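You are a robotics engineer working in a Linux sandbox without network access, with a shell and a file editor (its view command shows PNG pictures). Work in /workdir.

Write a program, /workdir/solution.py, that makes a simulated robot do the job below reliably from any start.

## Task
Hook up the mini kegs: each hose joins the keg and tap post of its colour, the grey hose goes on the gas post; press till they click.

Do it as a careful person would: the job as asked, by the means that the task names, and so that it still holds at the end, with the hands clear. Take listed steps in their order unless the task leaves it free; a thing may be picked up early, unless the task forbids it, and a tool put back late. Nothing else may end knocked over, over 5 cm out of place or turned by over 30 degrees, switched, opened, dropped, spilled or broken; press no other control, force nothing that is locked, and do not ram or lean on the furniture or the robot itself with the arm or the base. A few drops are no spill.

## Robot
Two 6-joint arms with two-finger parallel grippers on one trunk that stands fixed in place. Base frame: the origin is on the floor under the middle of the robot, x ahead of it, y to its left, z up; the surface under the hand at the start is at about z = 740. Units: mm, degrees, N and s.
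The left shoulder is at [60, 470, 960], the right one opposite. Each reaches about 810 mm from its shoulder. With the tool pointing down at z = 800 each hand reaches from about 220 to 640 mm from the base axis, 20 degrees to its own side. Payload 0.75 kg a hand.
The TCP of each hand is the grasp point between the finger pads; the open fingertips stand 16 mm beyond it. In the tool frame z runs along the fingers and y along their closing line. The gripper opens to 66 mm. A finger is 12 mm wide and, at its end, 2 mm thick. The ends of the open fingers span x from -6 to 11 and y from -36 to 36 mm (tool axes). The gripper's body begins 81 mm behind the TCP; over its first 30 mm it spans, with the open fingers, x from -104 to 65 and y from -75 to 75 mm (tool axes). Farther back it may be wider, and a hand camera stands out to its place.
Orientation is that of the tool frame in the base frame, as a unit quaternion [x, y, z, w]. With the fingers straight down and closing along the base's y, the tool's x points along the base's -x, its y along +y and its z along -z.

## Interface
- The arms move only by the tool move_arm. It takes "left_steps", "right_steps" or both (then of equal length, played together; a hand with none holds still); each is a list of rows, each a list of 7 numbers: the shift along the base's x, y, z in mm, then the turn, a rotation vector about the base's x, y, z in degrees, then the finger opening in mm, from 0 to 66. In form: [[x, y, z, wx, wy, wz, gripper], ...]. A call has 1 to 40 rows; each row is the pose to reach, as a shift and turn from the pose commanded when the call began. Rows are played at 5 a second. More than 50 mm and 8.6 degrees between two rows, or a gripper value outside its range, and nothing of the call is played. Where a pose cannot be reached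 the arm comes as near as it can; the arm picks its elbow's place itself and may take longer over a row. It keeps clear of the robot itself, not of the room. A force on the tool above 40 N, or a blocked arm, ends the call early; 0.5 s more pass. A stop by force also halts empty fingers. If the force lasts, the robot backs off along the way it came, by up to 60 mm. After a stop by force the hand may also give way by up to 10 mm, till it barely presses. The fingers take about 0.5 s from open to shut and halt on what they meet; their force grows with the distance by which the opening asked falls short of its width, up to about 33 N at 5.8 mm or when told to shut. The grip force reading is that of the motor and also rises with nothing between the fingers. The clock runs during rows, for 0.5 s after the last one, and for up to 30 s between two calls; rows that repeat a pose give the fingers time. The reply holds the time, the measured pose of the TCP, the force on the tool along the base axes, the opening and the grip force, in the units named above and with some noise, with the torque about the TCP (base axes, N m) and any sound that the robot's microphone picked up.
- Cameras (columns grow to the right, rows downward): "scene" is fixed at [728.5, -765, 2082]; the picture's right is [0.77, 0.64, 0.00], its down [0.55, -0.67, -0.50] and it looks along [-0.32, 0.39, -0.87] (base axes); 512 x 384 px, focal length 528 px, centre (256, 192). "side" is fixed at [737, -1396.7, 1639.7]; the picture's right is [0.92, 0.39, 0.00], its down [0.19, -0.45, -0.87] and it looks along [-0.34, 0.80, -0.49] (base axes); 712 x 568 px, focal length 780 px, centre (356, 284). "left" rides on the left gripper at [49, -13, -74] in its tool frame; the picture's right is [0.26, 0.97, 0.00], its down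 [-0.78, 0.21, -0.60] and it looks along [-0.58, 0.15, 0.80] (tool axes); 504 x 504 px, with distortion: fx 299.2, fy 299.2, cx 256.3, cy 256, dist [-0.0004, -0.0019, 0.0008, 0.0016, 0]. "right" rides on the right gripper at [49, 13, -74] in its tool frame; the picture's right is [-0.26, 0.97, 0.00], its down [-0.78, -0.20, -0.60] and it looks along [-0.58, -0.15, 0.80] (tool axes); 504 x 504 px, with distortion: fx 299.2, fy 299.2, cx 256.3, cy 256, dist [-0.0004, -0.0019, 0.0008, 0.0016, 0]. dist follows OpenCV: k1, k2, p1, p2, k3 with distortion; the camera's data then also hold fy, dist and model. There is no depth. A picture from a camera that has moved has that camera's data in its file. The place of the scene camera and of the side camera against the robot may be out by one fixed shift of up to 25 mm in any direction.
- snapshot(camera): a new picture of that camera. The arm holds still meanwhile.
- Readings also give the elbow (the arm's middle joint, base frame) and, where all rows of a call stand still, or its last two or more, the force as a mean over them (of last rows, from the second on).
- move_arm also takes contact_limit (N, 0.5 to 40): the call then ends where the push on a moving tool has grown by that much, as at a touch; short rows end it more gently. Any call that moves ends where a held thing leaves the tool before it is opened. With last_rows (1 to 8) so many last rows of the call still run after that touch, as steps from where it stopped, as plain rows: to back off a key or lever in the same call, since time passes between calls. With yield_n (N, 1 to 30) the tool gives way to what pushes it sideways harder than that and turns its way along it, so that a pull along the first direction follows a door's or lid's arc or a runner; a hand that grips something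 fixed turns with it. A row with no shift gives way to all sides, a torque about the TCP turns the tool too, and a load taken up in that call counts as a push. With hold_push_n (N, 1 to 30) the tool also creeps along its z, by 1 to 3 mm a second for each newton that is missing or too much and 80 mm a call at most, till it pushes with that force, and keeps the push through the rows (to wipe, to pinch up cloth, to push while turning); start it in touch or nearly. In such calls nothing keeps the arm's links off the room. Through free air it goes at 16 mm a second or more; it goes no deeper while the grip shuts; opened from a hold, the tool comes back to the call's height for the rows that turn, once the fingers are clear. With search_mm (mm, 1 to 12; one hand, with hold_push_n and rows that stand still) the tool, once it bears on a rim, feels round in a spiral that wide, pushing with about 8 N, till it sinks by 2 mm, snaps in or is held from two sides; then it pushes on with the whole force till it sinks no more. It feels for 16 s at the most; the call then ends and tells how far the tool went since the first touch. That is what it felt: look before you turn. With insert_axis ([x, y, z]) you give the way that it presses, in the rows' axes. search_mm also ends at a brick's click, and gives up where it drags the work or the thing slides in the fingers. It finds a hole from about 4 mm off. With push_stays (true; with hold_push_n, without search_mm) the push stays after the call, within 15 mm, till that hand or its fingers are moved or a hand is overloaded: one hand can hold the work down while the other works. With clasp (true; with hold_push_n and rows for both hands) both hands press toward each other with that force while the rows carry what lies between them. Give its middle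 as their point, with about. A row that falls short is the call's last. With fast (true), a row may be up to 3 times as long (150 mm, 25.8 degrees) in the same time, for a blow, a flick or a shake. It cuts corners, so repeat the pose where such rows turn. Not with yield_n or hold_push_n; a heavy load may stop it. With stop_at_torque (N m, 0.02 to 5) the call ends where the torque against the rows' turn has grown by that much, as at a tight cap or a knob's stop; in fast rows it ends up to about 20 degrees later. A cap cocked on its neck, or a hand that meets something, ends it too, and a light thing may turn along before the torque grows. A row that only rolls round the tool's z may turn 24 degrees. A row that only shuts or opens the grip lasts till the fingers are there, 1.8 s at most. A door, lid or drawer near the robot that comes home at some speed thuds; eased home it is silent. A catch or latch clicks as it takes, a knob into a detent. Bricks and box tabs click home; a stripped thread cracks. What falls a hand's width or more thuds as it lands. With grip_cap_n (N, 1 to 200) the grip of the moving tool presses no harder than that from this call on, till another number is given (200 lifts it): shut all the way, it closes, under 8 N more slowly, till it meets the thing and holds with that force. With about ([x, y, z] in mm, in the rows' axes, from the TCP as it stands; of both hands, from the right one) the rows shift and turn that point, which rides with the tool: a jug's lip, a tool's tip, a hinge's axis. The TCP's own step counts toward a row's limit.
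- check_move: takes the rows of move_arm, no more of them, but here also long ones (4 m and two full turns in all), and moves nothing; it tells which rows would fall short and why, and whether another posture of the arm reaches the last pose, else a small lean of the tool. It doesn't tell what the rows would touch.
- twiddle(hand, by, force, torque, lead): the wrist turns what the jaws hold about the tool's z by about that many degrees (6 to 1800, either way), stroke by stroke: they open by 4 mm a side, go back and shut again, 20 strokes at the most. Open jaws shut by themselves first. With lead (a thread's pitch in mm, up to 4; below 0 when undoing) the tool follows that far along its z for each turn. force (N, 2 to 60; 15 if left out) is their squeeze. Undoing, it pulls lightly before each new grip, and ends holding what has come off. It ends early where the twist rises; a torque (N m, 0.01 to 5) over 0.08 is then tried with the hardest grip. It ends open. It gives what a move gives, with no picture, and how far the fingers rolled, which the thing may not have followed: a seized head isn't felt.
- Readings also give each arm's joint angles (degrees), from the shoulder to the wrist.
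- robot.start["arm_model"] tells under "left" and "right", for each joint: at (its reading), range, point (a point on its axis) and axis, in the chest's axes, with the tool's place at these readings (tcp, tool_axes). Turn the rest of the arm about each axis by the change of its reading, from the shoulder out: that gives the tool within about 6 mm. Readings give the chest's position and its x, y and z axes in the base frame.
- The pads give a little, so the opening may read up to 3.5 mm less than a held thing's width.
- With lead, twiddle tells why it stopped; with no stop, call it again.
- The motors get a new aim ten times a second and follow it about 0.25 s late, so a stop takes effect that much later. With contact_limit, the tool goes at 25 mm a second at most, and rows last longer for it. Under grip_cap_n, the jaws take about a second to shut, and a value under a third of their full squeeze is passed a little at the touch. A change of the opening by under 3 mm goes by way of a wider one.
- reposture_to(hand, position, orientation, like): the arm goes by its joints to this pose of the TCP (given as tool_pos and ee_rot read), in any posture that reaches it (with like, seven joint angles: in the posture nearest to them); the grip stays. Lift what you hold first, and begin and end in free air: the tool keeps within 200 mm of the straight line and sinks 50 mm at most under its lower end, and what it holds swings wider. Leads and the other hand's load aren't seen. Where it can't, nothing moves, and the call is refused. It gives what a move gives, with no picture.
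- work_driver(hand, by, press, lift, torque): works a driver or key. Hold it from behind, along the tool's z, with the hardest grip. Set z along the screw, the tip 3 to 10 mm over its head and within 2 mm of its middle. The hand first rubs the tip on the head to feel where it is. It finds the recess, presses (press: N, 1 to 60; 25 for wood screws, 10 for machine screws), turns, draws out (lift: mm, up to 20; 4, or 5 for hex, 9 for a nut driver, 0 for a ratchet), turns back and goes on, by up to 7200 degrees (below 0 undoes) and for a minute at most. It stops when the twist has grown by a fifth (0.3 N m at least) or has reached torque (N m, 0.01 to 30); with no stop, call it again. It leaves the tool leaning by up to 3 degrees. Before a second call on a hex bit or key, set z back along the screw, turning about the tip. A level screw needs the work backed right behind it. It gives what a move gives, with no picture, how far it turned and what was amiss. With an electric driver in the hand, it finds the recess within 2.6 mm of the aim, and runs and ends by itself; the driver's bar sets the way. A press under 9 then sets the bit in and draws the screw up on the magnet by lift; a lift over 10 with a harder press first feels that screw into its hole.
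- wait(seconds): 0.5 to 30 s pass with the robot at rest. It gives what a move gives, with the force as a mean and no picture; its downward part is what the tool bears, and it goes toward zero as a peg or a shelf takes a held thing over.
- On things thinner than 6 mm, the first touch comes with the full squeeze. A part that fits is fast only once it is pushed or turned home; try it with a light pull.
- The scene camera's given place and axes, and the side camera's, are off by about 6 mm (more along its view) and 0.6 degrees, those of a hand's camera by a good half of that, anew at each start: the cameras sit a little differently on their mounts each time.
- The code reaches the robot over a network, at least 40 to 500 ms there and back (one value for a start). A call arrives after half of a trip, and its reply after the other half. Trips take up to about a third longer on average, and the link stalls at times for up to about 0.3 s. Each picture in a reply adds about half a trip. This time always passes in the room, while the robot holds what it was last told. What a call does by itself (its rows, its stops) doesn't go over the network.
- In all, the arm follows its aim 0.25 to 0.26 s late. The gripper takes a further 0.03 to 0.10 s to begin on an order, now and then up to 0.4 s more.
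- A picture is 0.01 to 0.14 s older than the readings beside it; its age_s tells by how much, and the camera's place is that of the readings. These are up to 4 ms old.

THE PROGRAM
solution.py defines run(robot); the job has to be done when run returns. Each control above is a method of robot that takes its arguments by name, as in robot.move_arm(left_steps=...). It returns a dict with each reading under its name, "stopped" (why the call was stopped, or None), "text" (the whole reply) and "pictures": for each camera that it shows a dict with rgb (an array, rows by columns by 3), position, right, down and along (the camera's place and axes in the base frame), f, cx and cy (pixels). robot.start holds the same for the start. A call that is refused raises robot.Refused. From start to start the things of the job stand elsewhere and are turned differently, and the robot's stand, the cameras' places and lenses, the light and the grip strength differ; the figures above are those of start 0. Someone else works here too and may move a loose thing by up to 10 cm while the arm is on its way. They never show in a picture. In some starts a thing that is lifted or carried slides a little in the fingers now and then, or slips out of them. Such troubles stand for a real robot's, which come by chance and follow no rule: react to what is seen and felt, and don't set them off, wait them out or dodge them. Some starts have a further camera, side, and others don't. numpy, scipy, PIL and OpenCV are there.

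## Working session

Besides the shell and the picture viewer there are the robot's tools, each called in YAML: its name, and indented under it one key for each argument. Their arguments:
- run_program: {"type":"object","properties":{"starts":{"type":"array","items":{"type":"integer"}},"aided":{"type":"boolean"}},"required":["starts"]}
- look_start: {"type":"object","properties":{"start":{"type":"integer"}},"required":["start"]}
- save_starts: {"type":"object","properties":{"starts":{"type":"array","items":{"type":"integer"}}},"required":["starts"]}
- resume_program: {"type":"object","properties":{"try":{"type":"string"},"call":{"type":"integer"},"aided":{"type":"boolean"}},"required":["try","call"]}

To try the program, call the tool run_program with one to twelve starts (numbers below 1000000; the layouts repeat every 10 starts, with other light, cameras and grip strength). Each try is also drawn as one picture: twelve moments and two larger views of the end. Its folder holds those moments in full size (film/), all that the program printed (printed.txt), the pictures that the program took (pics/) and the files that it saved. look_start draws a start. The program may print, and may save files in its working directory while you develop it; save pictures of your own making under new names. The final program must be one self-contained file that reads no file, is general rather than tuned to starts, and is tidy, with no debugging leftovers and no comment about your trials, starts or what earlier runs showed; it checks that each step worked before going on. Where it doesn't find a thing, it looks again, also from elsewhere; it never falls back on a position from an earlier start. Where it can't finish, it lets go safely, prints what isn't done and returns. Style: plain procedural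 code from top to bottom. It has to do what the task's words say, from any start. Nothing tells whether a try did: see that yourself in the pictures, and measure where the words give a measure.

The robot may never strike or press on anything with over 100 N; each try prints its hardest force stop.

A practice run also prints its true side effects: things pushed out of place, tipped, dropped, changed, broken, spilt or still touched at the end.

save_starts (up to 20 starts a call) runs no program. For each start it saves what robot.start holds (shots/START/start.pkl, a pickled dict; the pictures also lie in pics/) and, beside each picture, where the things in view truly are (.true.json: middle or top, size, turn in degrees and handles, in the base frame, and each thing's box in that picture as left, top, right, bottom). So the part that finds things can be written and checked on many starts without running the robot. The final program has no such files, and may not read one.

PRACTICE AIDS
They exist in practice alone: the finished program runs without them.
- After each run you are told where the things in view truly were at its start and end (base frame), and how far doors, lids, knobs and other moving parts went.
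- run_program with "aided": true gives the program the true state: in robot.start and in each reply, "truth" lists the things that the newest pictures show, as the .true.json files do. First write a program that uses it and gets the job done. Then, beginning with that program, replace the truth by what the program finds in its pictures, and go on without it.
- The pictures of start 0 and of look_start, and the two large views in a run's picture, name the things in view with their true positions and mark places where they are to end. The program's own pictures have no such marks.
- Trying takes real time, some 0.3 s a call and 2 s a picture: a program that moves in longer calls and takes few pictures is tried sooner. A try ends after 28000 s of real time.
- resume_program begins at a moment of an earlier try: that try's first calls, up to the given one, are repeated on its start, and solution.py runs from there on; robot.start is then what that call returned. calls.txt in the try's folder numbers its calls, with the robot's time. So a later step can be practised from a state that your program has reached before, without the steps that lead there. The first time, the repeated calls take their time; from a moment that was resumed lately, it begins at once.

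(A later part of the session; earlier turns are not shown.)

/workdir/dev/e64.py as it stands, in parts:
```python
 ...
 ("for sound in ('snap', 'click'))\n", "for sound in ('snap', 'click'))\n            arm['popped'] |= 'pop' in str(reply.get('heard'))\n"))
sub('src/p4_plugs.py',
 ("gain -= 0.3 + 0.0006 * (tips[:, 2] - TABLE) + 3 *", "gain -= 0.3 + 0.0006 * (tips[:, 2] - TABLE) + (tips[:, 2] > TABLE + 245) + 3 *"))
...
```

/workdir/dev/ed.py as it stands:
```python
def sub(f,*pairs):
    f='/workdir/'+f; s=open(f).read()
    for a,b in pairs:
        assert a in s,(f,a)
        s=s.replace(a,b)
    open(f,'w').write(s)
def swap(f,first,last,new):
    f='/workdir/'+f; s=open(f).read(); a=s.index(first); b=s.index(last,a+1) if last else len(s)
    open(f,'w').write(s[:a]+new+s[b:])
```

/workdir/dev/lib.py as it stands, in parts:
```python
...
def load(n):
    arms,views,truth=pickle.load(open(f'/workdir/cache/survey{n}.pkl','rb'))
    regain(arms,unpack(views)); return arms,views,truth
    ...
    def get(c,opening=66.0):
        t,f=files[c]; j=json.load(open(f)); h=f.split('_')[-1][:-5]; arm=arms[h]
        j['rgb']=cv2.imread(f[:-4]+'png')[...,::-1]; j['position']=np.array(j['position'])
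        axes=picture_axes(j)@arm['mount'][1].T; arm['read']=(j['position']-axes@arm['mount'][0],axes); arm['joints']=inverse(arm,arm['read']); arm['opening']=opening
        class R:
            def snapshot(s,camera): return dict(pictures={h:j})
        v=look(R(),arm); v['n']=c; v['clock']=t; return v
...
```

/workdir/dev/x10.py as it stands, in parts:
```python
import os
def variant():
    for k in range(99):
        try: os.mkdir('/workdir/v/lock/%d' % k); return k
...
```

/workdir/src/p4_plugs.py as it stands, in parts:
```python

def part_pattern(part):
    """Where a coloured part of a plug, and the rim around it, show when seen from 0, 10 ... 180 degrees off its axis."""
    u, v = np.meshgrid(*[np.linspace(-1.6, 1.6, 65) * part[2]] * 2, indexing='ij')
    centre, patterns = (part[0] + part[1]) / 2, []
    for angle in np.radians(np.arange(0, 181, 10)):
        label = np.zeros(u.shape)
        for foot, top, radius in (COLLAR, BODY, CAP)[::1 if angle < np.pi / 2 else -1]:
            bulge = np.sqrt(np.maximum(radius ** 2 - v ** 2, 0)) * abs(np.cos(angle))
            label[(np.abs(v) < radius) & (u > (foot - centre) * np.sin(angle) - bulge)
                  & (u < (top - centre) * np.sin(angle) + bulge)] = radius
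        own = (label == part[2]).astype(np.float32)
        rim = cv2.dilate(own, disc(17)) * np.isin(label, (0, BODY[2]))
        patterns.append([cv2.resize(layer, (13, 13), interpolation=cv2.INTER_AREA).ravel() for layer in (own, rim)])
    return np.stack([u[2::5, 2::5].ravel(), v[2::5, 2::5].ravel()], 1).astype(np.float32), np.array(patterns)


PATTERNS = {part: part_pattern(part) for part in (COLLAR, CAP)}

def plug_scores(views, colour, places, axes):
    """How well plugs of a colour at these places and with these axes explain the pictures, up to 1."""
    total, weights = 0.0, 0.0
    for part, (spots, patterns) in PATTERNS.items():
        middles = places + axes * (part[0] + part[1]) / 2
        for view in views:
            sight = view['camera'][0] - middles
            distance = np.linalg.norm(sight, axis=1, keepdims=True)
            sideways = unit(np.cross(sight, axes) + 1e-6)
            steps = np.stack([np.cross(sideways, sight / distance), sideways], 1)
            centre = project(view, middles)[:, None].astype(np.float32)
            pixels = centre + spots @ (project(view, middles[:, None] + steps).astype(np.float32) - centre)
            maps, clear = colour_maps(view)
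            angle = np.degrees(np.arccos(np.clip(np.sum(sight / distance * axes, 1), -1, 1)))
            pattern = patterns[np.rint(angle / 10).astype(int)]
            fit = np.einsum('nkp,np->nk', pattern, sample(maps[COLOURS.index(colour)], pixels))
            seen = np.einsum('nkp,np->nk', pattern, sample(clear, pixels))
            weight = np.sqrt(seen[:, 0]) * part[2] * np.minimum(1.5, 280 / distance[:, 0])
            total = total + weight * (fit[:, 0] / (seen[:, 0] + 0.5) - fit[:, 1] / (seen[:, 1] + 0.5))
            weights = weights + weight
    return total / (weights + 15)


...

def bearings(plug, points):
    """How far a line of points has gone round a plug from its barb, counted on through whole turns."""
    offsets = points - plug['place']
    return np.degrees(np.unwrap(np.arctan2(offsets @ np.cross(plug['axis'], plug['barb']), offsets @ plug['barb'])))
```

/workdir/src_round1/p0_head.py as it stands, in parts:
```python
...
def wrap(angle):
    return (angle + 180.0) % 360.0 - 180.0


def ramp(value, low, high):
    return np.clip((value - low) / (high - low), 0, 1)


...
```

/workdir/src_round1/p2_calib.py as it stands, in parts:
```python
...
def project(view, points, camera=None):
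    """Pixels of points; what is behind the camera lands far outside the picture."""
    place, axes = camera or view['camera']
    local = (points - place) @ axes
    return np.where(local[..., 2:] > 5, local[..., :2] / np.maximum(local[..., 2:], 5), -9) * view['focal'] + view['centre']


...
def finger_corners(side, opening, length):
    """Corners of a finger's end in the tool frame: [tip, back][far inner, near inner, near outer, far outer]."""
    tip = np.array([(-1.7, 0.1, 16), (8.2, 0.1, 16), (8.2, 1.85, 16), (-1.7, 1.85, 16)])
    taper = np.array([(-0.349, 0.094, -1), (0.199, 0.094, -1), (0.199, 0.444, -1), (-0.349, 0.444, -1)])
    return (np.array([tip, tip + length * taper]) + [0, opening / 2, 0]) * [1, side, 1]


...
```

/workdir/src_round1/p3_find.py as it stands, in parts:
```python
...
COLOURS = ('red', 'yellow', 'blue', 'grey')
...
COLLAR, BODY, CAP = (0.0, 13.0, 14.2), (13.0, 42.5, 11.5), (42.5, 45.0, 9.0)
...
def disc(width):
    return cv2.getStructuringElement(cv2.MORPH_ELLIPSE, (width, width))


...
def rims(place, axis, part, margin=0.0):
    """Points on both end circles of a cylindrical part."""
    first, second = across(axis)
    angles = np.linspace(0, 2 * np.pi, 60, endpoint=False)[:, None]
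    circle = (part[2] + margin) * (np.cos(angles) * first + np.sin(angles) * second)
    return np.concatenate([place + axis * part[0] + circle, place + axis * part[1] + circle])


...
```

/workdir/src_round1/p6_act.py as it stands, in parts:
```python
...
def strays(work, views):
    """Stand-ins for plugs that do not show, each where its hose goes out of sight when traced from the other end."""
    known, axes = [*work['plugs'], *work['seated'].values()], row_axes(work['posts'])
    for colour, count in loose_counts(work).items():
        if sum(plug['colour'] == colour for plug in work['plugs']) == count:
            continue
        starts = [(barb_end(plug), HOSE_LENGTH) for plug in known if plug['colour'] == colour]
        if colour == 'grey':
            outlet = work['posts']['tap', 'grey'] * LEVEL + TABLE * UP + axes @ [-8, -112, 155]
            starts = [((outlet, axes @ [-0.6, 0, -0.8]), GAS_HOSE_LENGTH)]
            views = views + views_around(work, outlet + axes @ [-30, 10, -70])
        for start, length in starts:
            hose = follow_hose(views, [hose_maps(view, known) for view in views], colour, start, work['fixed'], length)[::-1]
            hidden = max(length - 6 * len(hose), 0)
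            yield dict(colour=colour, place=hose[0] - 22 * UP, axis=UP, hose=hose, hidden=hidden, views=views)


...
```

```bash
cd /workdir && cat dev/t69.py; echo ------; cat dev/t73.py; echo -----; cat dev/lib.py; echo ----; cat dev/ed.py; sed -n 1,80p src/p3_find.py
```

```text
exec(open('/workdir/dev/lib.py').read())
V=[v for v in pickle.load(open('/workdir/cache/inhand.pkl','rb')) if v['first']]
def band(view,held):
    place,axes=view['tool']
    window=np.zeros(view['rgb'].shape[:2],np.uint8)
    for shape in [finger_corners(side,view['opening'],45).reshape(8,3) for side in (-1,1)]+[rims(held['place'],held['axis'],part) for part in (COLLAR,BODY)]:
        cv2.fillConvexPoly(window,cv2.convexHull(project(view,place+shape@axes.T).astype(np.int32)),1)
    best=window*0
    for other,fit in zip(COLOURS[:3],colour_maps(dict(view,opening=999))[0]):
        if other!=held['colour']:
            m=cv2.morphologyEx((fit>0.3).astype(np.uint8),cv2.MORPH_CLOSE,disc(3))
            m=cv2.morphologyEx(m&window,cv2.MORPH_OPEN,disc(11))
            if m.sum()>best.sum(): best=m
    return best,window
R=[]
for v in V:
    w=dict(v,rgb=cv2.imdecode(v['rgb'],1)); w.pop('maps',0)
    m,win=band(w,v['fit'] or v['prior'])
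    if m.sum()>0:
        im=bgr(w).copy()
        for mm,c in ((m,(0,255,0)),(win,(255,255,255))): cv2.drawContours(im,cv2.findContours(mm,cv2.RETR_LIST,1)[0],-1,c,1)
        im=cv2.resize(im[60:,70:440],(185,222),interpolation=cv2.INTER_AREA); cv2.putText(im,'%s #%d %d'%(v['run'].replace('_start','-'),v['n'],m.sum()),(2,12),0,.42,(0,255,255),1)
        R.append((int(m.sum()),im))
R.sort(key=lambda r:-r[0]); print(len(V),[r[0] for r in R])
ims=[r[1] for r in R[:40]]
while len(ims)%8: ims.append(ims[0]*0)
cv2.imwrite('/workdir/v/a.png',np.vstack([np.hstack(ims[i:i+8]) for i in range(0,len(ims),8)]))
------
exec(open('/workdir/dev/lib.py').read())
import collections
cv2.setNumThreads(1)
if len(sys.argv)>2: exec(open(sys.argv[2]).read())
tot=collections.Counter(); ims=[]; t0=time.time()
for name,ns,views,posts,t in pickle.load(open('/workdir/cache/lying.pkl','rb')):
    c=t['name'].split()[0]
    if c not in sys.argv[1]: continue
    views=unpack([dict(v) for v in views]); y=np.mean([v['camera'][0][1] for v in views]); at=np.array(t['centre'],float)
    P=find_plugs(views,{c:1 if c=='grey' else 2},fixed_solids(posts),(y-170,y+170),(16,44)); P.sort(key=lambda p:np.linalg.norm(middle(p)-at))
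    r='none' if not P else 'good' if np.linalg.norm(middle(P[0])-at)<11 and abs(angle_between(P[0]['axis'],UP)-t['tilt'])<14 else 'bad' if np.linalg.norm(middle(P[0])-at)<45 else 'far'
    n=len(seeing(views,at)); tot[c,n>1,r]+=1
    if r!='good' and n>1:
        for w in seeing(views,at)[:2]:
            im,f=crop(w,at,50,150)
            if r=='bad': draw_plug(im,f,P[0])
            cv2.putText(im,'%s %d %s%s'%(name.replace('_start','-'),ns[0],r[0],'%.2f'%P[0]['merit'] if P else ''),(1,10),0,.36,(0,255,255),1); ims.append(im)
print(sorted(tot.items()),time.time()-t0)
ims=ims[:70]
while len(ims)%10: ims.append(ims[0]*0)
cv2.imwrite('/workdir/v/%s.png'%('a' if sys.argv[1]=='grey' else 'b'),np.vstack([np.hstack(ims[i:i+10]) for i in range(0,len(ims),10)]))
-----
import pickle, sys, glob, time
sys.path.insert(0,'/workdir/dev')
for _f in sorted(glob.glob('/workdir/src/p*.py')): exec(compile(open(_f).read(),_f,'exec'))
from mont import mont
np.set_printoptions(precision=1,suppress=True,linewidth=200)
def unpack(views):
    for v in views: v['rgb']=cv2.imdecode(v['rgb'],1)
    return views
def regain(arms,V):
    for h in HANDS: arms[h]['gain']=colour_gain([v for v in V[:20] if v['hand']==h]); arms[h]['sounds']=[]
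    for v in V: v['gain']=arms[v['hand']]['gain']
def load(n):
    arms,views,truth=pickle.load(open(f'/workdir/cache/survey{n}.pkl','rb'))
    regain(arms,unpack(views)); return arms,views,truth
def true_plugs(truth):
    out=[]
    for t in truth:
        if 'plug' in t['name']:
            b=towards(t['yaw']-90); out.append((t['name'].split()[0],np.array(t['centre'])-4.5*b,t['yaw']-90,t['tilt']))
    return out
def bgr(v): return np.ascontiguousarray(v['rgb'][...,::-1])
def crop(v,p,half=60,size=220):
    px=project(v,p); s=v['focal'][0]/np.linalg.norm(v['camera'][0]-p)*half; k=size/2/s
    M=np.array([[k,0,size/2-px[0]*k],[0,k,size/2-px[1]*k]])
    return cv2.warpAffine(bgr(v),M,(size,size),flags=cv2.INTER_CUBIC),lambda P:(project(v,P)*k+M[:,2])
def draw_plug(im,f,pl,col=(0,255,0)):
    for part in (COLLAR,CAP):
        cv2.polylines(im,[cv2.convexHull((f(rims(pl['place'],pl['axis'],part))*8).astype(np.int32))],True,col,1,cv2.LINE_AA,3)
    if pl.get('barb') is not None:
        b=pl['place']+32*pl['axis']; cv2.polylines(im,[(f(np.array([b+12*pl['barb'],b+35*pl['barb']]))*8).astype(np.int32)],False,(255,0,255),1,cv2.LINE_AA,3)
def load_run(name):
    arms,posts,V=pickle.load(open(glob.glob(f'/workdir/runs/{name}*/views.pkl')[0],'rb'))
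    for v in V: v['rgb']=cv2.imdecode(v['rgb'],1)
    if arms and 'gain' not in arms['left']: regain(arms,V)
    return arms,posts,V
def mark(v,plugs):
    im=bgr(v).copy()
    for p in plugs:
        if project(v,middle(p)).min()>0: draw_plug(im,lambda P:project(v,P),p)
    cv2.putText(im,str(v.get('n','')),(5,20),0,.7,(255,255,0),2)
    return im
HC=[(40,40,255),(0,220,255),(255,120,30),(200,200,200)]
def cloud(P,C,spot,half=110,k=1.5,plugs=()):
    n=int(2*half*k); top=np.zeros((n,n,3),np.uint8)+30; side=np.zeros((int(150*k),n,3),np.uint8)+50
    for i in np.argsort(P[:,2]):
        p=P[i]-spot; cv2.circle(top,(int(n/2-p[1]*k),int(n/2-p[0]*k)),2,tuple(c*(.45+.55*min(1,(P[i,2]-TABLE)/70)) for c in HC[C[i]]),-1)
        cv2.circle(side,(int(n/2-p[1]*k),int(side.shape[0]-(P[i,2]-TABLE)*k-3)),2,HC[C[i]],-1)
    for pl in plugs:
        draw_plug(top,lambda Q:n/2-(Q-spot)[...,1::-1]*k,pl); draw_plug(side,lambda Q:np.stack([n/2-(Q-spot)[...,1]*k,side.shape[0]-3-(Q[...,2]-TABLE)*k],-1),pl)
    return np.vstack([top,side])
def load_clean(run):
    import json,os
    cache=f'/workdir/cache/clean{run}.pkl'
    st=pickle.load(open('/workdir/shots/%s/start.pkl'%run.split('start')[1],'rb'))
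    arms={h:make_arm(st,h) for h in HANDS}
    snaps=[(int(l.split()[0]),float(l.split()[1])) for l in open('/workdir/runs/%s/calls.txt'%run) if 'snapshot' in l]
    F=[f for f in sorted(glob.glob('/workdir/runs/%s/pics/*.json'%run),key=lambda f:int(f.split('/')[-1].split('_')[0])) if not f.split('/')[-1].startswith('000')]
    files={c:(t,f) for (c,t),f in zip(snaps,F)}
    def get(c,opening=66.0):
        t,f=files[c]; j=json.load(open(f)); h=f.split('_')[-1][:-5]; arm=arms[h]
        j['rgb']=cv2.imread(f[:-4]+'png')[...,::-1]; j['position']=np.array(j['position'])
        axes=picture_axes(j)@arm['mount'][1].T; arm['read']=(j['position']-axes@arm['mount'][0],axes); arm['joints']=inverse(arm,arm['read']); arm['opening']=opening
        class R:
            def snapshot(s,camera): return dict(pictures={h:j})
        v=look(R(),arm); v['n']=c; v['clock']=t; return v
    if os.path.exists(cache):
        a,posts=pickle.load(open(cache,'rb')); arms.update(a)
    else:
        V=[get(c) for c in list(files)[:20]]; print(calibrate(arms,V)); posts=find_posts(V); pickle.dump((arms,posts),open(cache,'wb'))
    work=dict(robot=None,arms=arms,posts=posts,fixed=fixed_solids(posts),plugs=[],seated={},wrenched=[],snags=[],failed=[],stood=[],slid=[],fetched=[],refused=[],fouled=[])
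    return work,get,list(files)
def pl(p): return '%s%s t%.0f b%.0f m%.2f v%d' % (p['colour'][0:3], np.round(middle(p)).astype(int), angle_between(p['axis'], UP), heading(p['barb']), p.get('merit', 0),len(p['views']))
----
def sub(f,*pairs):
    f='/workdir/'+f; s=open(f).read()
    for a,b in pairs:
        assert a in s,(f,a)
        s=s.replace(a,b)
    open(f,'w').write(s)
def swap(f,first,last,new):
    f='/workdir/'+f; s=open(f).read(); a=s.index(first); b=s.index(last,a+1) if last else len(s)
    open(f,'w').write(s[:a]+new+s[b:])

# ---------------------------------------------------------------- finding posts and plugs

COLOURS = ('red', 'yellow', 'blue', 'grey')
# Parts as (foot, top, radius) along the axis: a plug from its mouth, a post from the top of its ring.
COLLAR, BODY, CAP = (0.0, 13.0, 14.2), (13.0, 42.5, 11.5), (42.5, 45.0, 9.0)
RING, NIPPLE = (-4.0, 0.0, 13.0), (0.0, 20.0, 6.6)
BARB_HEIGHT = 32.0
PAD = np.array([3.0, 0.0, 10.0])  # where the fingers bear best, in the tool frame


def colour_maps(view):
    """How well each pixel fits each of the COLOURS, and whether it is clear of the fingers."""
    if 'maps' not in view:
        raw = cv2.GaussianBlur(view['rgb'].astype(np.float32), (0, 0), 0.6)
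        rgb, bleached = raw * view['gain'].astype(np.float32), ramp(raw[..., 0], 240, 253)
        hue, saturation, value = cv2.split(cv2.cvtColor(rgb / 255, cv2.COLOR_RGB2HSV))
        warm, golden = cv2.split(-np.diff(np.log(rgb + 4), axis=2))
        lit = ramp(value, 0.12, 0.22)
        red = ramp(np.abs(wrap(hue - 355)), 24, 14) * ramp(saturation, 0.2, 0.38) * lit
        blue = ramp(np.abs(hue - 219), 26, 15) * ramp(saturation, 0.13, 0.27) * lit
        yellow = (ramp(golden - 1.6 * warm, 0.06, 0.18) * ramp(golden - 0.2 * bleached, 0.22, 0.38)
                  * ramp(warm, -0.15, -0.05) * lit)
        grey = ramp(saturation, 0.28, 0.14) * ramp(value, 0.26, 0.38) * ramp(value, 0.85, 0.73) * (1 - blue) * (1 - red)
        clear = np.ones(hue.shape, np.uint8)
        for side in (-1, 1):
            corners = project(view, finger_corners(side, view['opening'], 70).reshape(8, 3) @ view['tool'][1].T + view['tool'][0])
            cv2.fillConvexPoly(clear, cv2.convexHull(corners.astype(np.int32)), 0)
        clear = cv2.erode(clear, np.ones((7, 7)), borderValue=0)
        view['maps'] = np.array([red, yellow, blue, grey], np.float32) * clear
        view['clear'] = clear.astype(np.float32)
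    return view['maps'], view['clear']


def disc(width):
    return cv2.getStructuringElement(cv2.MORPH_ELLIPSE, (width, width))


def annulus(inner, outer, step):
    reach = np.arange(-int(outer / step) - 1, int(outer / step) + 2) * step
    radius = np.hypot(*np.meshgrid(reach, reach))
    shape = ramp(outer - radius, -step / 2, step / 2) * ramp(radius - inner, -step / 2, step / 2)
    return (shape / shape.sum()).astype(np.float32)


def level_colours(views, grid):
    """Mean colour fit at the points of a level grid, over the views that look down on them."""
    total, weights = 0.0, 0.15
    for view in views:
        maps, clear = colour_maps(view)
        pixels, sight = project(view, grid), view['camera'][0] - grid
        distance = np.linalg.norm(sight, axis=-1)
        weight = (ramp(sight[..., 2] / distance, 0.35, 0.8) * np.minimum(1, 280 / distance) ** 2).astype(np.float32)
        total = total + sample(cv2.merge(list(maps)), pixels) * weight[..., None]
        weights = weights + sample(clear, pixels) * weight
    return total / weights[..., None]


def round_spots(layers, inner, outer, step):
    """How much each place looks like a filled ring of these radii with nothing of its colour around it."""
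    return (cv2.filter2D(layers, -1, annulus(inner, outer, step))
            - cv2.filter2D(layers, -1, annulus(outer + 2.5, outer + 7, step)))


def across(axis):
    x, y, z = axis
    first = unit(np.array([y, -x, 0] if abs(z) < 0.7 else [0, z, -y]))
    return first, np.array([[0, -z, y], [z, 0, -x], [-y, x, 0]]) @ first


def rims(place, axis, part, margin=0.0):
    """Points on both end circles of a cylindrical part."""
    first, second = across(axis)
    angles = np.linspace(0, 2 * np.pi, 60, endpoint=False)[:, None]
    circle = (part[2] + margin) * (np.cos(angles) * first + np.sin(angles) * second)
    return np.concatenate([place + axis * part[0] + circle, place + axis * part[1] + circle])


def outline_edges(view, colour, place, axis, part, hiders, reach):
    """Outward normals of a coloured part's outline, and how far along each the picture has its edge."""
```

```bash
cd /workdir && time python dev/t69.py; nproc
```

```text
355 [6262, 5598, 3132, 2612, 2462, 2172, 1219, 1203, 1065, 825, 759, 728, 674, 633, 571, 541, 537, 454, 444, 424, 420, 415, 376, 373, 362, 354, 340, 308, 294, 267, 230, 183, 170, 167, 164, 159, 139, 118, 111, 100, 89]
2
real	0m15.708s
user	0m12.407s
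sys	0m4.042s
```

View /workdir/v/a.png

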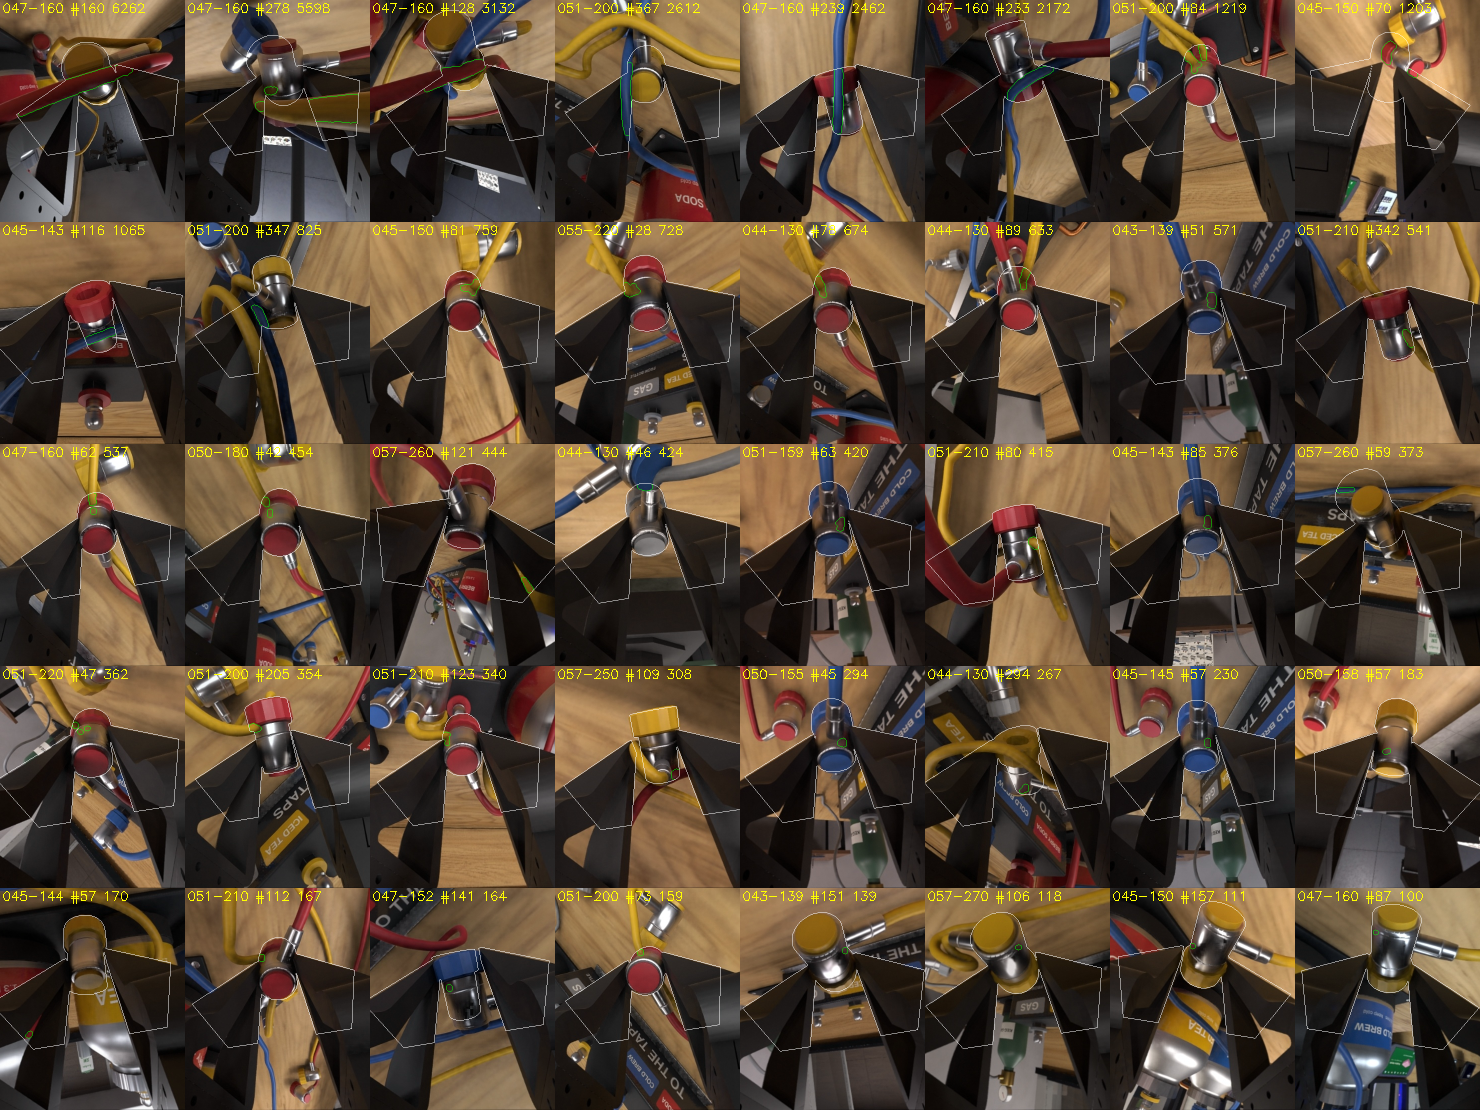

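```bash
cd /workdir && cat > /tmp/e1.py <<'EOF'
import sys; sys.path.insert(0,'/workdir/dev')
from ed import *
sub('src/p4_plugs.py',('''def bearings(plug, points):''','''def hose_caught(view, held):
    """Whether a hose of another colour shows in front of a held plug or of the fingers."""
    place, axes = view['tool']
    window = np.zeros(view['rgb'].shape[:2], np.uint8)
    fingers = [finger_corners(side, view['opening'], 45).reshape(8, 3) for side in (-1, 1)]
    for shape in fingers + [rims(held['place'], held['axis'], part) for part in (COLLAR, BODY)]:
        cv2.fillConvexPoly(window, cv2.convexHull(project(view, place + shape @ axes.T).astype(np.int32)), 1)
    bands = [cv2.morphologyEx((fit > 0.3).astype(np.uint8), cv2.MORPH_CLOSE, disc(3)) & window
             for colour, fit in zip(COLOURS[:3], colour_fits(view)) if colour != held['colour']]
    return max(cv2.morphologyEx(band, cv2.MORPH_OPEN, disc(11)).sum() for band in bands) > 800


def bearings(plug, points):'''))
swap('src/p3_find.py','def colour_maps(view):','def disc(width):','''def colour_fits(view):
    """How well each pixel fits each of the COLOURS."""
    raw = cv2.GaussianBlur(view['rgb'].astype(np.float32), (0, 0), 0.6)
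    rgb, bleached = raw * view['gain'].astype(np.float32), ramp(raw[..., 0], 240, 253)
    hue, saturation, value = cv2.split(cv2.cvtColor(rgb / 255, cv2.COLOR_RGB2HSV))
    warm, golden = cv2.split(-np.diff(np.log(rgb + 4), axis=2))
    lit = ramp(value, 0.12, 0.22)
    red = ramp(np.abs(wrap(hue - 355)), 24, 14) * ramp(saturation, 0.2, 0.38) * lit
    blue = ramp(np.abs(hue - 219), 26, 15) * ramp(saturation, 0.13, 0.27) * lit
    yellow = ramp(golden - 1.6 * warm, 0.06, 0.18) * ramp(golden - 0.2 * bleached, 0.22, 0.38) * ramp(warm, -0.15, -0.05) * lit
    grey = ramp(saturation, 0.28, 0.14) * ramp(value, 0.26, 0.38) * ramp(value, 0.85, 0.73) * (1 - blue) * (1 - red)
    return np.array([red, yellow, blue, grey], np.float32)


def colour_maps(view):
    """The colour fits with the fingers left out, and whether each pixel is clear of the fingers."""
    if 'maps' not in view:
        clear = np.ones(view['rgb'].shape[:2], np.uint8)
        for side in (-1, 1):
            corners = project(view, finger_corners(side, view['opening'], 70).reshape(8, 3) @ view['tool'][1].T + view['tool'][0])
            cv2.fillConvexPoly(clear, cv2.convexHull(corners.astype(np.int32)), 0)
        view['clear'] = cv2.erode(clear, np.ones((7, 7)), borderValue=0).astype(np.float32)
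        view['maps'] = colour_fits(view) * view['clear']
    return view['maps'], view['clear']


''')
EOF
python /tmp/e1.py && cat > dev/t74.py <<'EOF'
exec(open('/workdir/dev/lib.py').read())
V=[v for v in pickle.load(open('/workdir/cache/inhand.pkl','rb')) if v['first']]
print([(v['run'],v['n']) for v in V if hose_caught(dict(v,rgb=cv2.imdecode(v['rgb'],1)),v['fit'] or v['prior'])])
EOF
python dev/t74.py; python dev/t73.py grey; ls runs | tail -14; sed -n 80,175p src/p3_find.py
```

```text
[('045_start143', 116), ('045_start150', 70), ('047_start160', 128), ('047_start160', 160), ('047_start160', 233), ('047_start160', 239), ('047_start160', 278), ('051_start200', 84), ('051_start200', 347), ('051_start200', 367)]
[(('grey', False, 'none'), 1), (('grey', True, 'bad'), 12), (('grey', True, 'far'), 1), (('grey', True, 'good'), 21), (('grey', True, 'none'), 9)] 15.659114122390747
057_start270
057_start280
058_start301
058_start312
058_start323
058_start334
058_start345
058_start356
059_start367
059_start378
059_start389
059_start390
059_start403
059_start414


def outline_edges(view, colour, place, axis, part, hiders, reach):
    """Outward normals of a coloured part's outline, and how far along each the picture has its edge."""
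    angles = np.linspace(0, 2 * np.pi, 48, endpoint=False)
    normals = np.stack([np.cos(angles), np.sin(angles)], 1)
    corners = project(view, rims(place, axis, part))
    points = corners[np.argmax(normals @ corners.T, 1)]
    steps = np.arange(-reach - 3, reach + 3.1, 0.5)
    lines = points[:, None] + normals[:, None] * steps[:, None]
    maps, clear = colour_maps(view)
    usable = sample(clear, lines)[:, [len(steps) // 2 - 6, len(steps) // 2 + 6]].min(1) > 0.99
    for hider in hiders:
        hull = cv2.convexHull(project(view, hider).astype(np.float32))
        usable &= np.array([cv2.pointPolygonTest(hull, tuple(map(float, p)), False) < 0 for p in points])
    sideways = normals[:, None, ::-1] * [1, -1]
    profile = sum(sample(view['rgb'], lines + k * sideways).astype(float) for k in (-1, 0, 1)) / 3
    fit = sample(maps[COLOURS.index(colour)], lines)
    slope = np.linalg.norm(profile[:, 8:-4] - profile[:, 4:-8], axis=2)
    drop = np.maximum(fit[:, 1:-11], fit[:, 3:-9]) * (1.08 - np.minimum(fit[:, 11:-1], fit[:, 9:-3]))
    peak = np.zeros(slope.shape, bool)
    peak[:, 1:-1] = (slope[:, 1:-1] >= slope[:, :-2]) & (slope[:, 1:-1] > slope[:, 2:])
    merit = peak * np.minimum(slope, 45) * drop * np.exp(-0.5 * (steps[6:-6] / reach) ** 2)
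    best, row = np.clip(np.argmax(merit, 1), 1, slope.shape[1] - 2), np.arange(len(points))
    before, at, after = slope[row, best - 1], slope[row, best], slope[row, best + 1]
    offset = steps[6:-6][best] + 0.25 * (before - after) / np.minimum(before - 2 * at + after, -1e-6)
    found = usable & (merit[row, best] > 5)
    return normals[found], (np.sum(normals * points, 1) + offset)[found], usable.sum()


def fit_outlines(views, colour, place, axis, parts, hiders, spread, reach=4.0):
    """Move and tip a round thing till the outlines of its coloured parts lie on the pictures' edges.

    `spread` says how far it may be off (three shifts, two tilts), `hiders(view, place, axis, part)` gives the
    solids that may cover a part. Returns its place, its axis and the share of the visible outline that fits.
    """
    first, second = across(axis)
    values, edges = np.zeros(5), []

    def moved(trial):
        tipped = unit(axis + np.radians(trial[3]) * first + np.radians(trial[4]) * second)
        return place + trial[:3] + 22 * (axis - tipped), tipped

    def residuals(trial):
        corners = {part: rims(*moved(trial), part) for part in parts}
        return np.concatenate([np.zeros(1)] + [(np.max(normals @ project(view, corners[part]).T, 1) - seen) / max(1, zoom / 2)
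                                               for view, part, zoom, normals, seen, _ in edges])

    for width in (reach, reach / 2, 0.8, 0.5):
        now, edges = moved(values), []
        for view in views:
            zoom = view['focal'][0] / np.linalg.norm(now[0] - view['camera'][0])
            for part in parts:
                found = outline_edges(view, colour, *now, part, hiders(view, *now, part), round(1.5 + width * zoom))
                edges.append((view, part, zoom, *found))
        values = robust_fit(residuals, np.zeros(5), np.array(spread) / 3, [2 + 2 * width, 1 + width, 0.5 + width / 2], values)
    visible = sum(edge[-1] for edge in edges)
    return *moved(values), (np.sum(np.abs(residuals(values)) < 1.5) - 1) / max(visible, 20)


def seeing(views, point, farthest=420.0):
    """The views that show a point clear of the fingers, from near enough."""
    return [view for view in views if np.linalg.norm(view['camera'][0] - point) < farthest
            and sample(colour_maps(view)[1], project(view, point[None]))[0] > 0.9]


def fit_post(views, colour, place, spread=(6, 6, 6), reach=4.0, covers=()):
    place, _, quality = fit_outlines(seeing(views, place), colour, place, UP, [RING],
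                                     lambda view, p, a, part: [rims(p, a, NIPPLE, 1.0), *covers], (*spread, 1e-3, 1e-3), reach)
    return place, quality


def find_posts(views):
    """The top middle of each post's ring, by (kind, colour). All posts stand in one row; the kegs' are the high ones."""
    heights = np.arange(TABLE + 58, TABLE + 200, 4.0)
    grids = np.array([level_grid((440, 660), (-560, 560), height, 2.5) for height in heights])
    spots = np.array([round_spots(level_colours(views, grid), 6, 13, 2.5) for grid in grids])
    posts = {}
    for kind, colours in (('keg', ('red', 'blue', 'yellow')), ('tap', ('red', 'blue', 'yellow', 'grey'))):
        for colour in colours:
            zone = (grids[..., 2] > TABLE + 130) == (kind == 'keg')
            for (other, _), place in posts.items():
                zone &= np.linalg.norm(grids[..., :2] - place[:2], axis=-1) > 40
                zone &= (np.abs(grids[..., 2] - place[2]) < 10) | (other != kind)
            if len(posts) > 1:
                first, second = list(posts.values())[:2]
                zone &= np.abs((grids - first) @ unit(np.cross(second - first, UP))) < 12
                zone &= np.min([np.abs(grids[..., 1] - place[1]) for place in posts.values()], axis=0) < 240
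            left = spots[..., COLOURS.index(colour)] * zone
            for _ in range(4):
                spot, likeness = grids[np.unravel_index(np.argmax(left), left.shape)].astype(float), left.max()
                place, quality = fit_post(views, colour, spot)
                if likeness > 0.1 and quality > 0.35:
                    posts[kind, colour] = place
                    break
                left[np.linalg.norm(grids - spot, axis=-1) < 20] = 0
```

View /workdir/v/a.png

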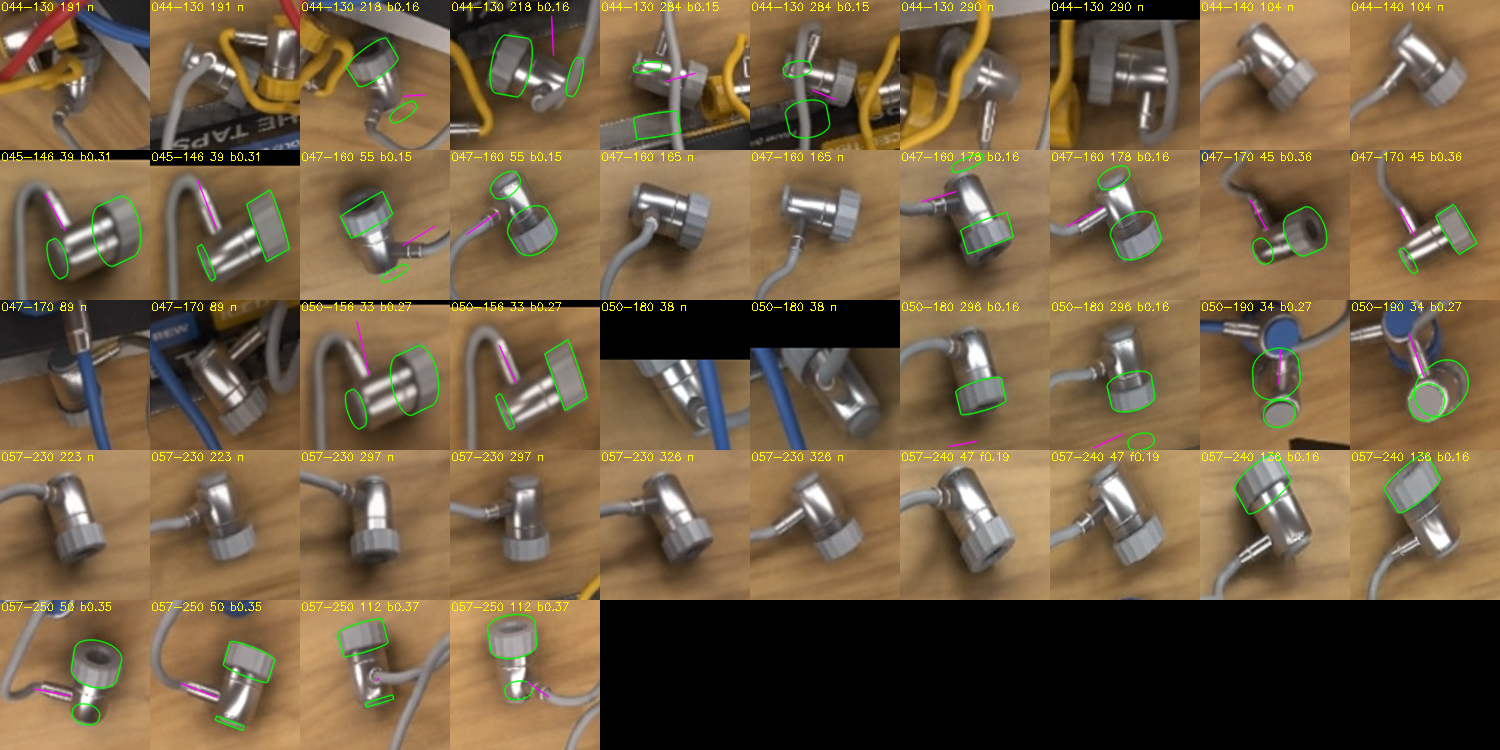

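```bash
cd /workdir && cat > /tmp/e2.py <<'EOF'
import sys; sys.path.insert(0,'/workdir/dev')
from ed import *
sub('src/p4_plugs.py',('def part_pattern(part):','def part_pattern(part, colour):'),
('''        rim = cv2.dilate(own, disc(17)) * np.isin(label, (0, BODY[2]))
''','''        if colour == 'grey':
            # The chrome body looks much like the grey parts.
            own[label == BODY[2]] = GB
        rim = cv2.dilate(own, disc(17)) * np.isin(label, (0, BODY[2])) * (own == 0)
'''),
('PATTERNS = {part: part_pattern(part) for part in (COLLAR, CAP)}','import os\nGB=float(os.environ.get("GB",0.5))\nPATTERNS = {colour: {part: part_pattern(part, colour) for part in (COLLAR, CAP)} for colour in COLOURS}'),
('in PATTERNS.items():','in PATTERNS[colour].items():'))
EOF
python /tmp/e2.py; grep -n PATTERNS src/*.py; (for g in 0.02 0.5; do GB=$g python dev/t73.py grey; done) & (for g in 0.25 1.0; do sleep 1; echo $g $(GB=$g python dev/t73.py grey); done); wait; cat dev/t71.py
```

```text
src/p4_plugs.py:23:PATTERNS = {colour: {part: part_pattern(part, colour) for part in (COLLAR, CAP)} for colour in COLOURS}
src/p4_plugs.py:29:    for part, (spots, patterns) in PATTERNS[colour].items():
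[(('grey', False, 'far'), 1), (('grey', True, 'bad'), 10), (('grey', True, 'far'), 1), (('grey', True, 'good'), 30), (('grey', True, 'none'), 2)] 16.834657907485962
0.25 [(('grey', False, 'far'), 1), (('grey', True, 'bad'), 10), (('grey', True, 'far'), 1), (('grey', True, 'good'), 30), (('grey', True, 'none'), 2)] 17.60435461997986
[(('grey', False, 'far'), 1), (('grey', True, 'bad'), 6), (('grey', True, 'far'), 3), (('grey', True, 'good'), 29), (('grey', True, 'none'), 5)] 19.326849222183228
1.0 [(('grey', False, 'far'), 1), (('grey', True, 'bad'), 5), (('grey', True, 'far'), 16), (('grey', True, 'good'), 16), (('grey', True, 'none'), 6)] 22.666028261184692
exec(open('/workdir/dev/lib.py').read())
import re,collections
cv2.setNumThreads(1)
new=plug_near; s=open('/workdir/src_round1/p4_plugs.py').read(); exec(s[s.index('def plug_near'):s.index('def find_plugs')]); old=plug_near
runs=[f.split('/')[3] for f in sorted(glob.glob('/workdir/runs/0[4-9]*/views.pkl')) if f.split('/')[3][:3] in ('043','045','047','050','051','057')][int(sys.argv[1])::2]
tot=collections.Counter(); t0=time.time()
for name in runs[::-1]:
    if time.time()-t0>200: break
    arms,posts,V=load_run(name); fixed=fixed_solids(posts)
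    trip=[eval(m) for m in re.findall(r'stock [0-2]\.\ds (\[[\d, ]+\])',open(f'/workdir/runs/{name}/dbg.txt').read())][:24]
    for ns in trip:
        views=[V[n] for n in ns]; y=np.mean([v['camera'][0][1] for v in views])
        T=[t for v in views for t in (v['truth'] or []) if t['name']=='grey hose plug' and t['centre'][2]<790 and abs(t['centre'][1]-y)<140]
        if not T or len(seeing(views,np.array(T[0]['centre'],float)))<2: continue
        t=T[0]; res=[]
        for plug_near in (old,new):
            P=find_plugs(views,dict(grey=1),fixed,(y-170,y+170),(16,44))
            res.append('none' if not P else 'good' if np.linalg.norm(middle(P[0])-t['centre'])<13 and abs(angle_between(P[0]['axis'],UP)-t['tilt'])<14 else 'bad')
        tot[t['tilt']<30,*res]+=1
        if res[0]!=res[1] or (res[1]!='good' and t['tilt']<30): print(name,ns,res,np.round(t['centre']),round(t['tilt']),P and pl(P[0]),flush=True)
        for v in views: v.pop('maps',0); v.pop('clear',0)
print(sorted(tot.items()))
```

```bash
cd /workdir && python - <<'EOF'
s=open('dev/t71.py').read()
s=s.replace("runs=[f","NEWP=PATTERNS; OLDP={c:PATTERNS['red'] for c in COLOURS}\nruns=[f").replace("for plug_near in (old,new):","for plug_near,PATTERNS in ((old,OLDP),(new,NEWP)):").replace('>200','>130')
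open('dev/t71.py','w').write(s)
EOF
export GB=0.15; (python dev/t71.py 0 > /tmp/o0 & python dev/t71.py 1 > /tmp/o1; wait); cat /tmp/o0 /tmp/o1; python dev/t73.py grey
```

```text
057_start230 [44, 45, 46] ['good', 'bad'] [ 364. -448.  766.] 15 gre[ 446 -310  756] t99 b139 m0.23 v2
057_start230 [87, 88, 89] ['good', 'bad'] [ 334. -444.  758.] 96 gre[ 446 -313  760] t103 b124 m0.23 v2
050_start180 [115, 116, 117] ['none', 'bad'] [ 416. -249.  759.] 98 gre[ 411 -252  759] t83 b65 m0.17 v3
047_start160 [55, 56, 57] ['bad', 'good'] [ 328. -469.  758.] 96 gre[ 321 -469  753] t96 b-82 m0.33 v3
047_start160 [96, 97, 98] ['bad', 'good'] [ 328. -469.  758.] 96 gre[ 321 -470  753] t93 b-78 m0.29 v2
047_start160 [99, 100, 101] ['bad', 'good'] [ 328. -469.  758.] 96 gre[ 321 -469  753] t96 b-83 m0.35 v3
047_start160 [165, 166, 167] ['none', 'good'] [ 341. -428.  758.] 96 gre[ 333 -429  753] t96 b-37 m0.45 v3
047_start160 [178, 179, 180] ['bad', 'good'] [ 336. -322.  756.] 96 gre[ 331 -319  755] t88 b-83 m0.27 v3
[((False, 'bad', 'bad'), 3), ((False, 'bad', 'good'), 4), ((False, 'good', 'bad'), 1), ((False, 'good', 'good'), 22), ((False, 'none', 'bad'), 1), ((False, 'none', 'good'), 1), ((False, 'none', 'none'), 3), ((True, 'good', 'bad'), 1), ((True, 'good', 'good'), 65)]
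057_start240 [23, 24, 25] ['bad', 'good'] [ 347. -365.  766.] 12 gre[ 339 -365  764] t11 b-38 m0.33 v3
057_start240 [47, 48, 49] ['bad', 'good'] [ 319. -376.  757.] 96 gre[ 314 -375  753] t95 b-76 m0.44 v3
057_start240 [74, 75, 76] ['none', 'bad'] [ 319. -376.  757.] 96 gre[ 443 -404  763] t47 b81 m0.16 v1
057_start240 [130, 131, 132] ['bad', 'good'] [ 308. -314.  753.] 96 gre[ 303 -312  752] t95 b-90 m0.43 v2
057_start240 [136, 137, 138] ['bad', 'good'] [ 313. -337.  753.] 90 gre[ 306 -335  754] t89 b-71 m0.43 v3
050_start190 [64, 65, 66] ['none', 'good'] [ 299. -474.  758.] 96 gre[ 292 -475  759] t84 b-39 m0.17 v3
050_start156 [85, 86, 87] ['bad', 'good'] [ 297. -292.  753.] 96 gre[ 306 -286  754] t92 b-30 m0.39 v2
050_start156 [151, 152, 153] ['bad', 'good'] [ 297. -292.  753.] 96 gre[ 307 -286  754] t89 b-163 m0.32 v3
047_start170 [51, 52, 53] ['good', 'bad'] [ 326. -541.  753.] 96 gre[ 313 -545  753] t95 b16 m0.43 v3
047_start170 [89, 90, 91] ['none', 'good'] [ 433. -282.  765.] 59 gre[ 427 -282  761] t53 b-73 m0.16 v3
047_start170 [95, 96, 97] ['none', 'good'] [ 433. -282.  765.] 59 gre[ 427 -281  764] t58 b-77 m0.17 v3
047_start170 [113, 114, 115] ['none', 'good'] [ 433. -282.  765.] 59 gre[ 428 -281  764] t57 b-77 m0.14 v3
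047_start170 [119, 120, 121] ['bad', 'none'] [ 433. -282.  765.] 59 []
047_start170 [125, 126, 127] ['bad', 'none'] [ 433. -282.  765.] 59 []
[((False, 'bad', 'bad'), 2), ((False, 'bad', 'good'), 5), ((False, 'bad', 'none'), 2), ((False, 'good', 'bad'), 1), ((False, 'good', 'good'), 19), ((False, 'none', 'bad'), 1), ((False, 'none', 'good'), 4), ((False, 'none', 'none'), 2), ((True, 'bad', 'good'), 1), ((True, 'good', 'good'), 73)]
[(('grey', False, 'far'), 1), (('grey', True, 'bad'), 9), (('grey', True, 'good'), 31), (('grey', True, 'none'), 3)] 17.728607416152954
```

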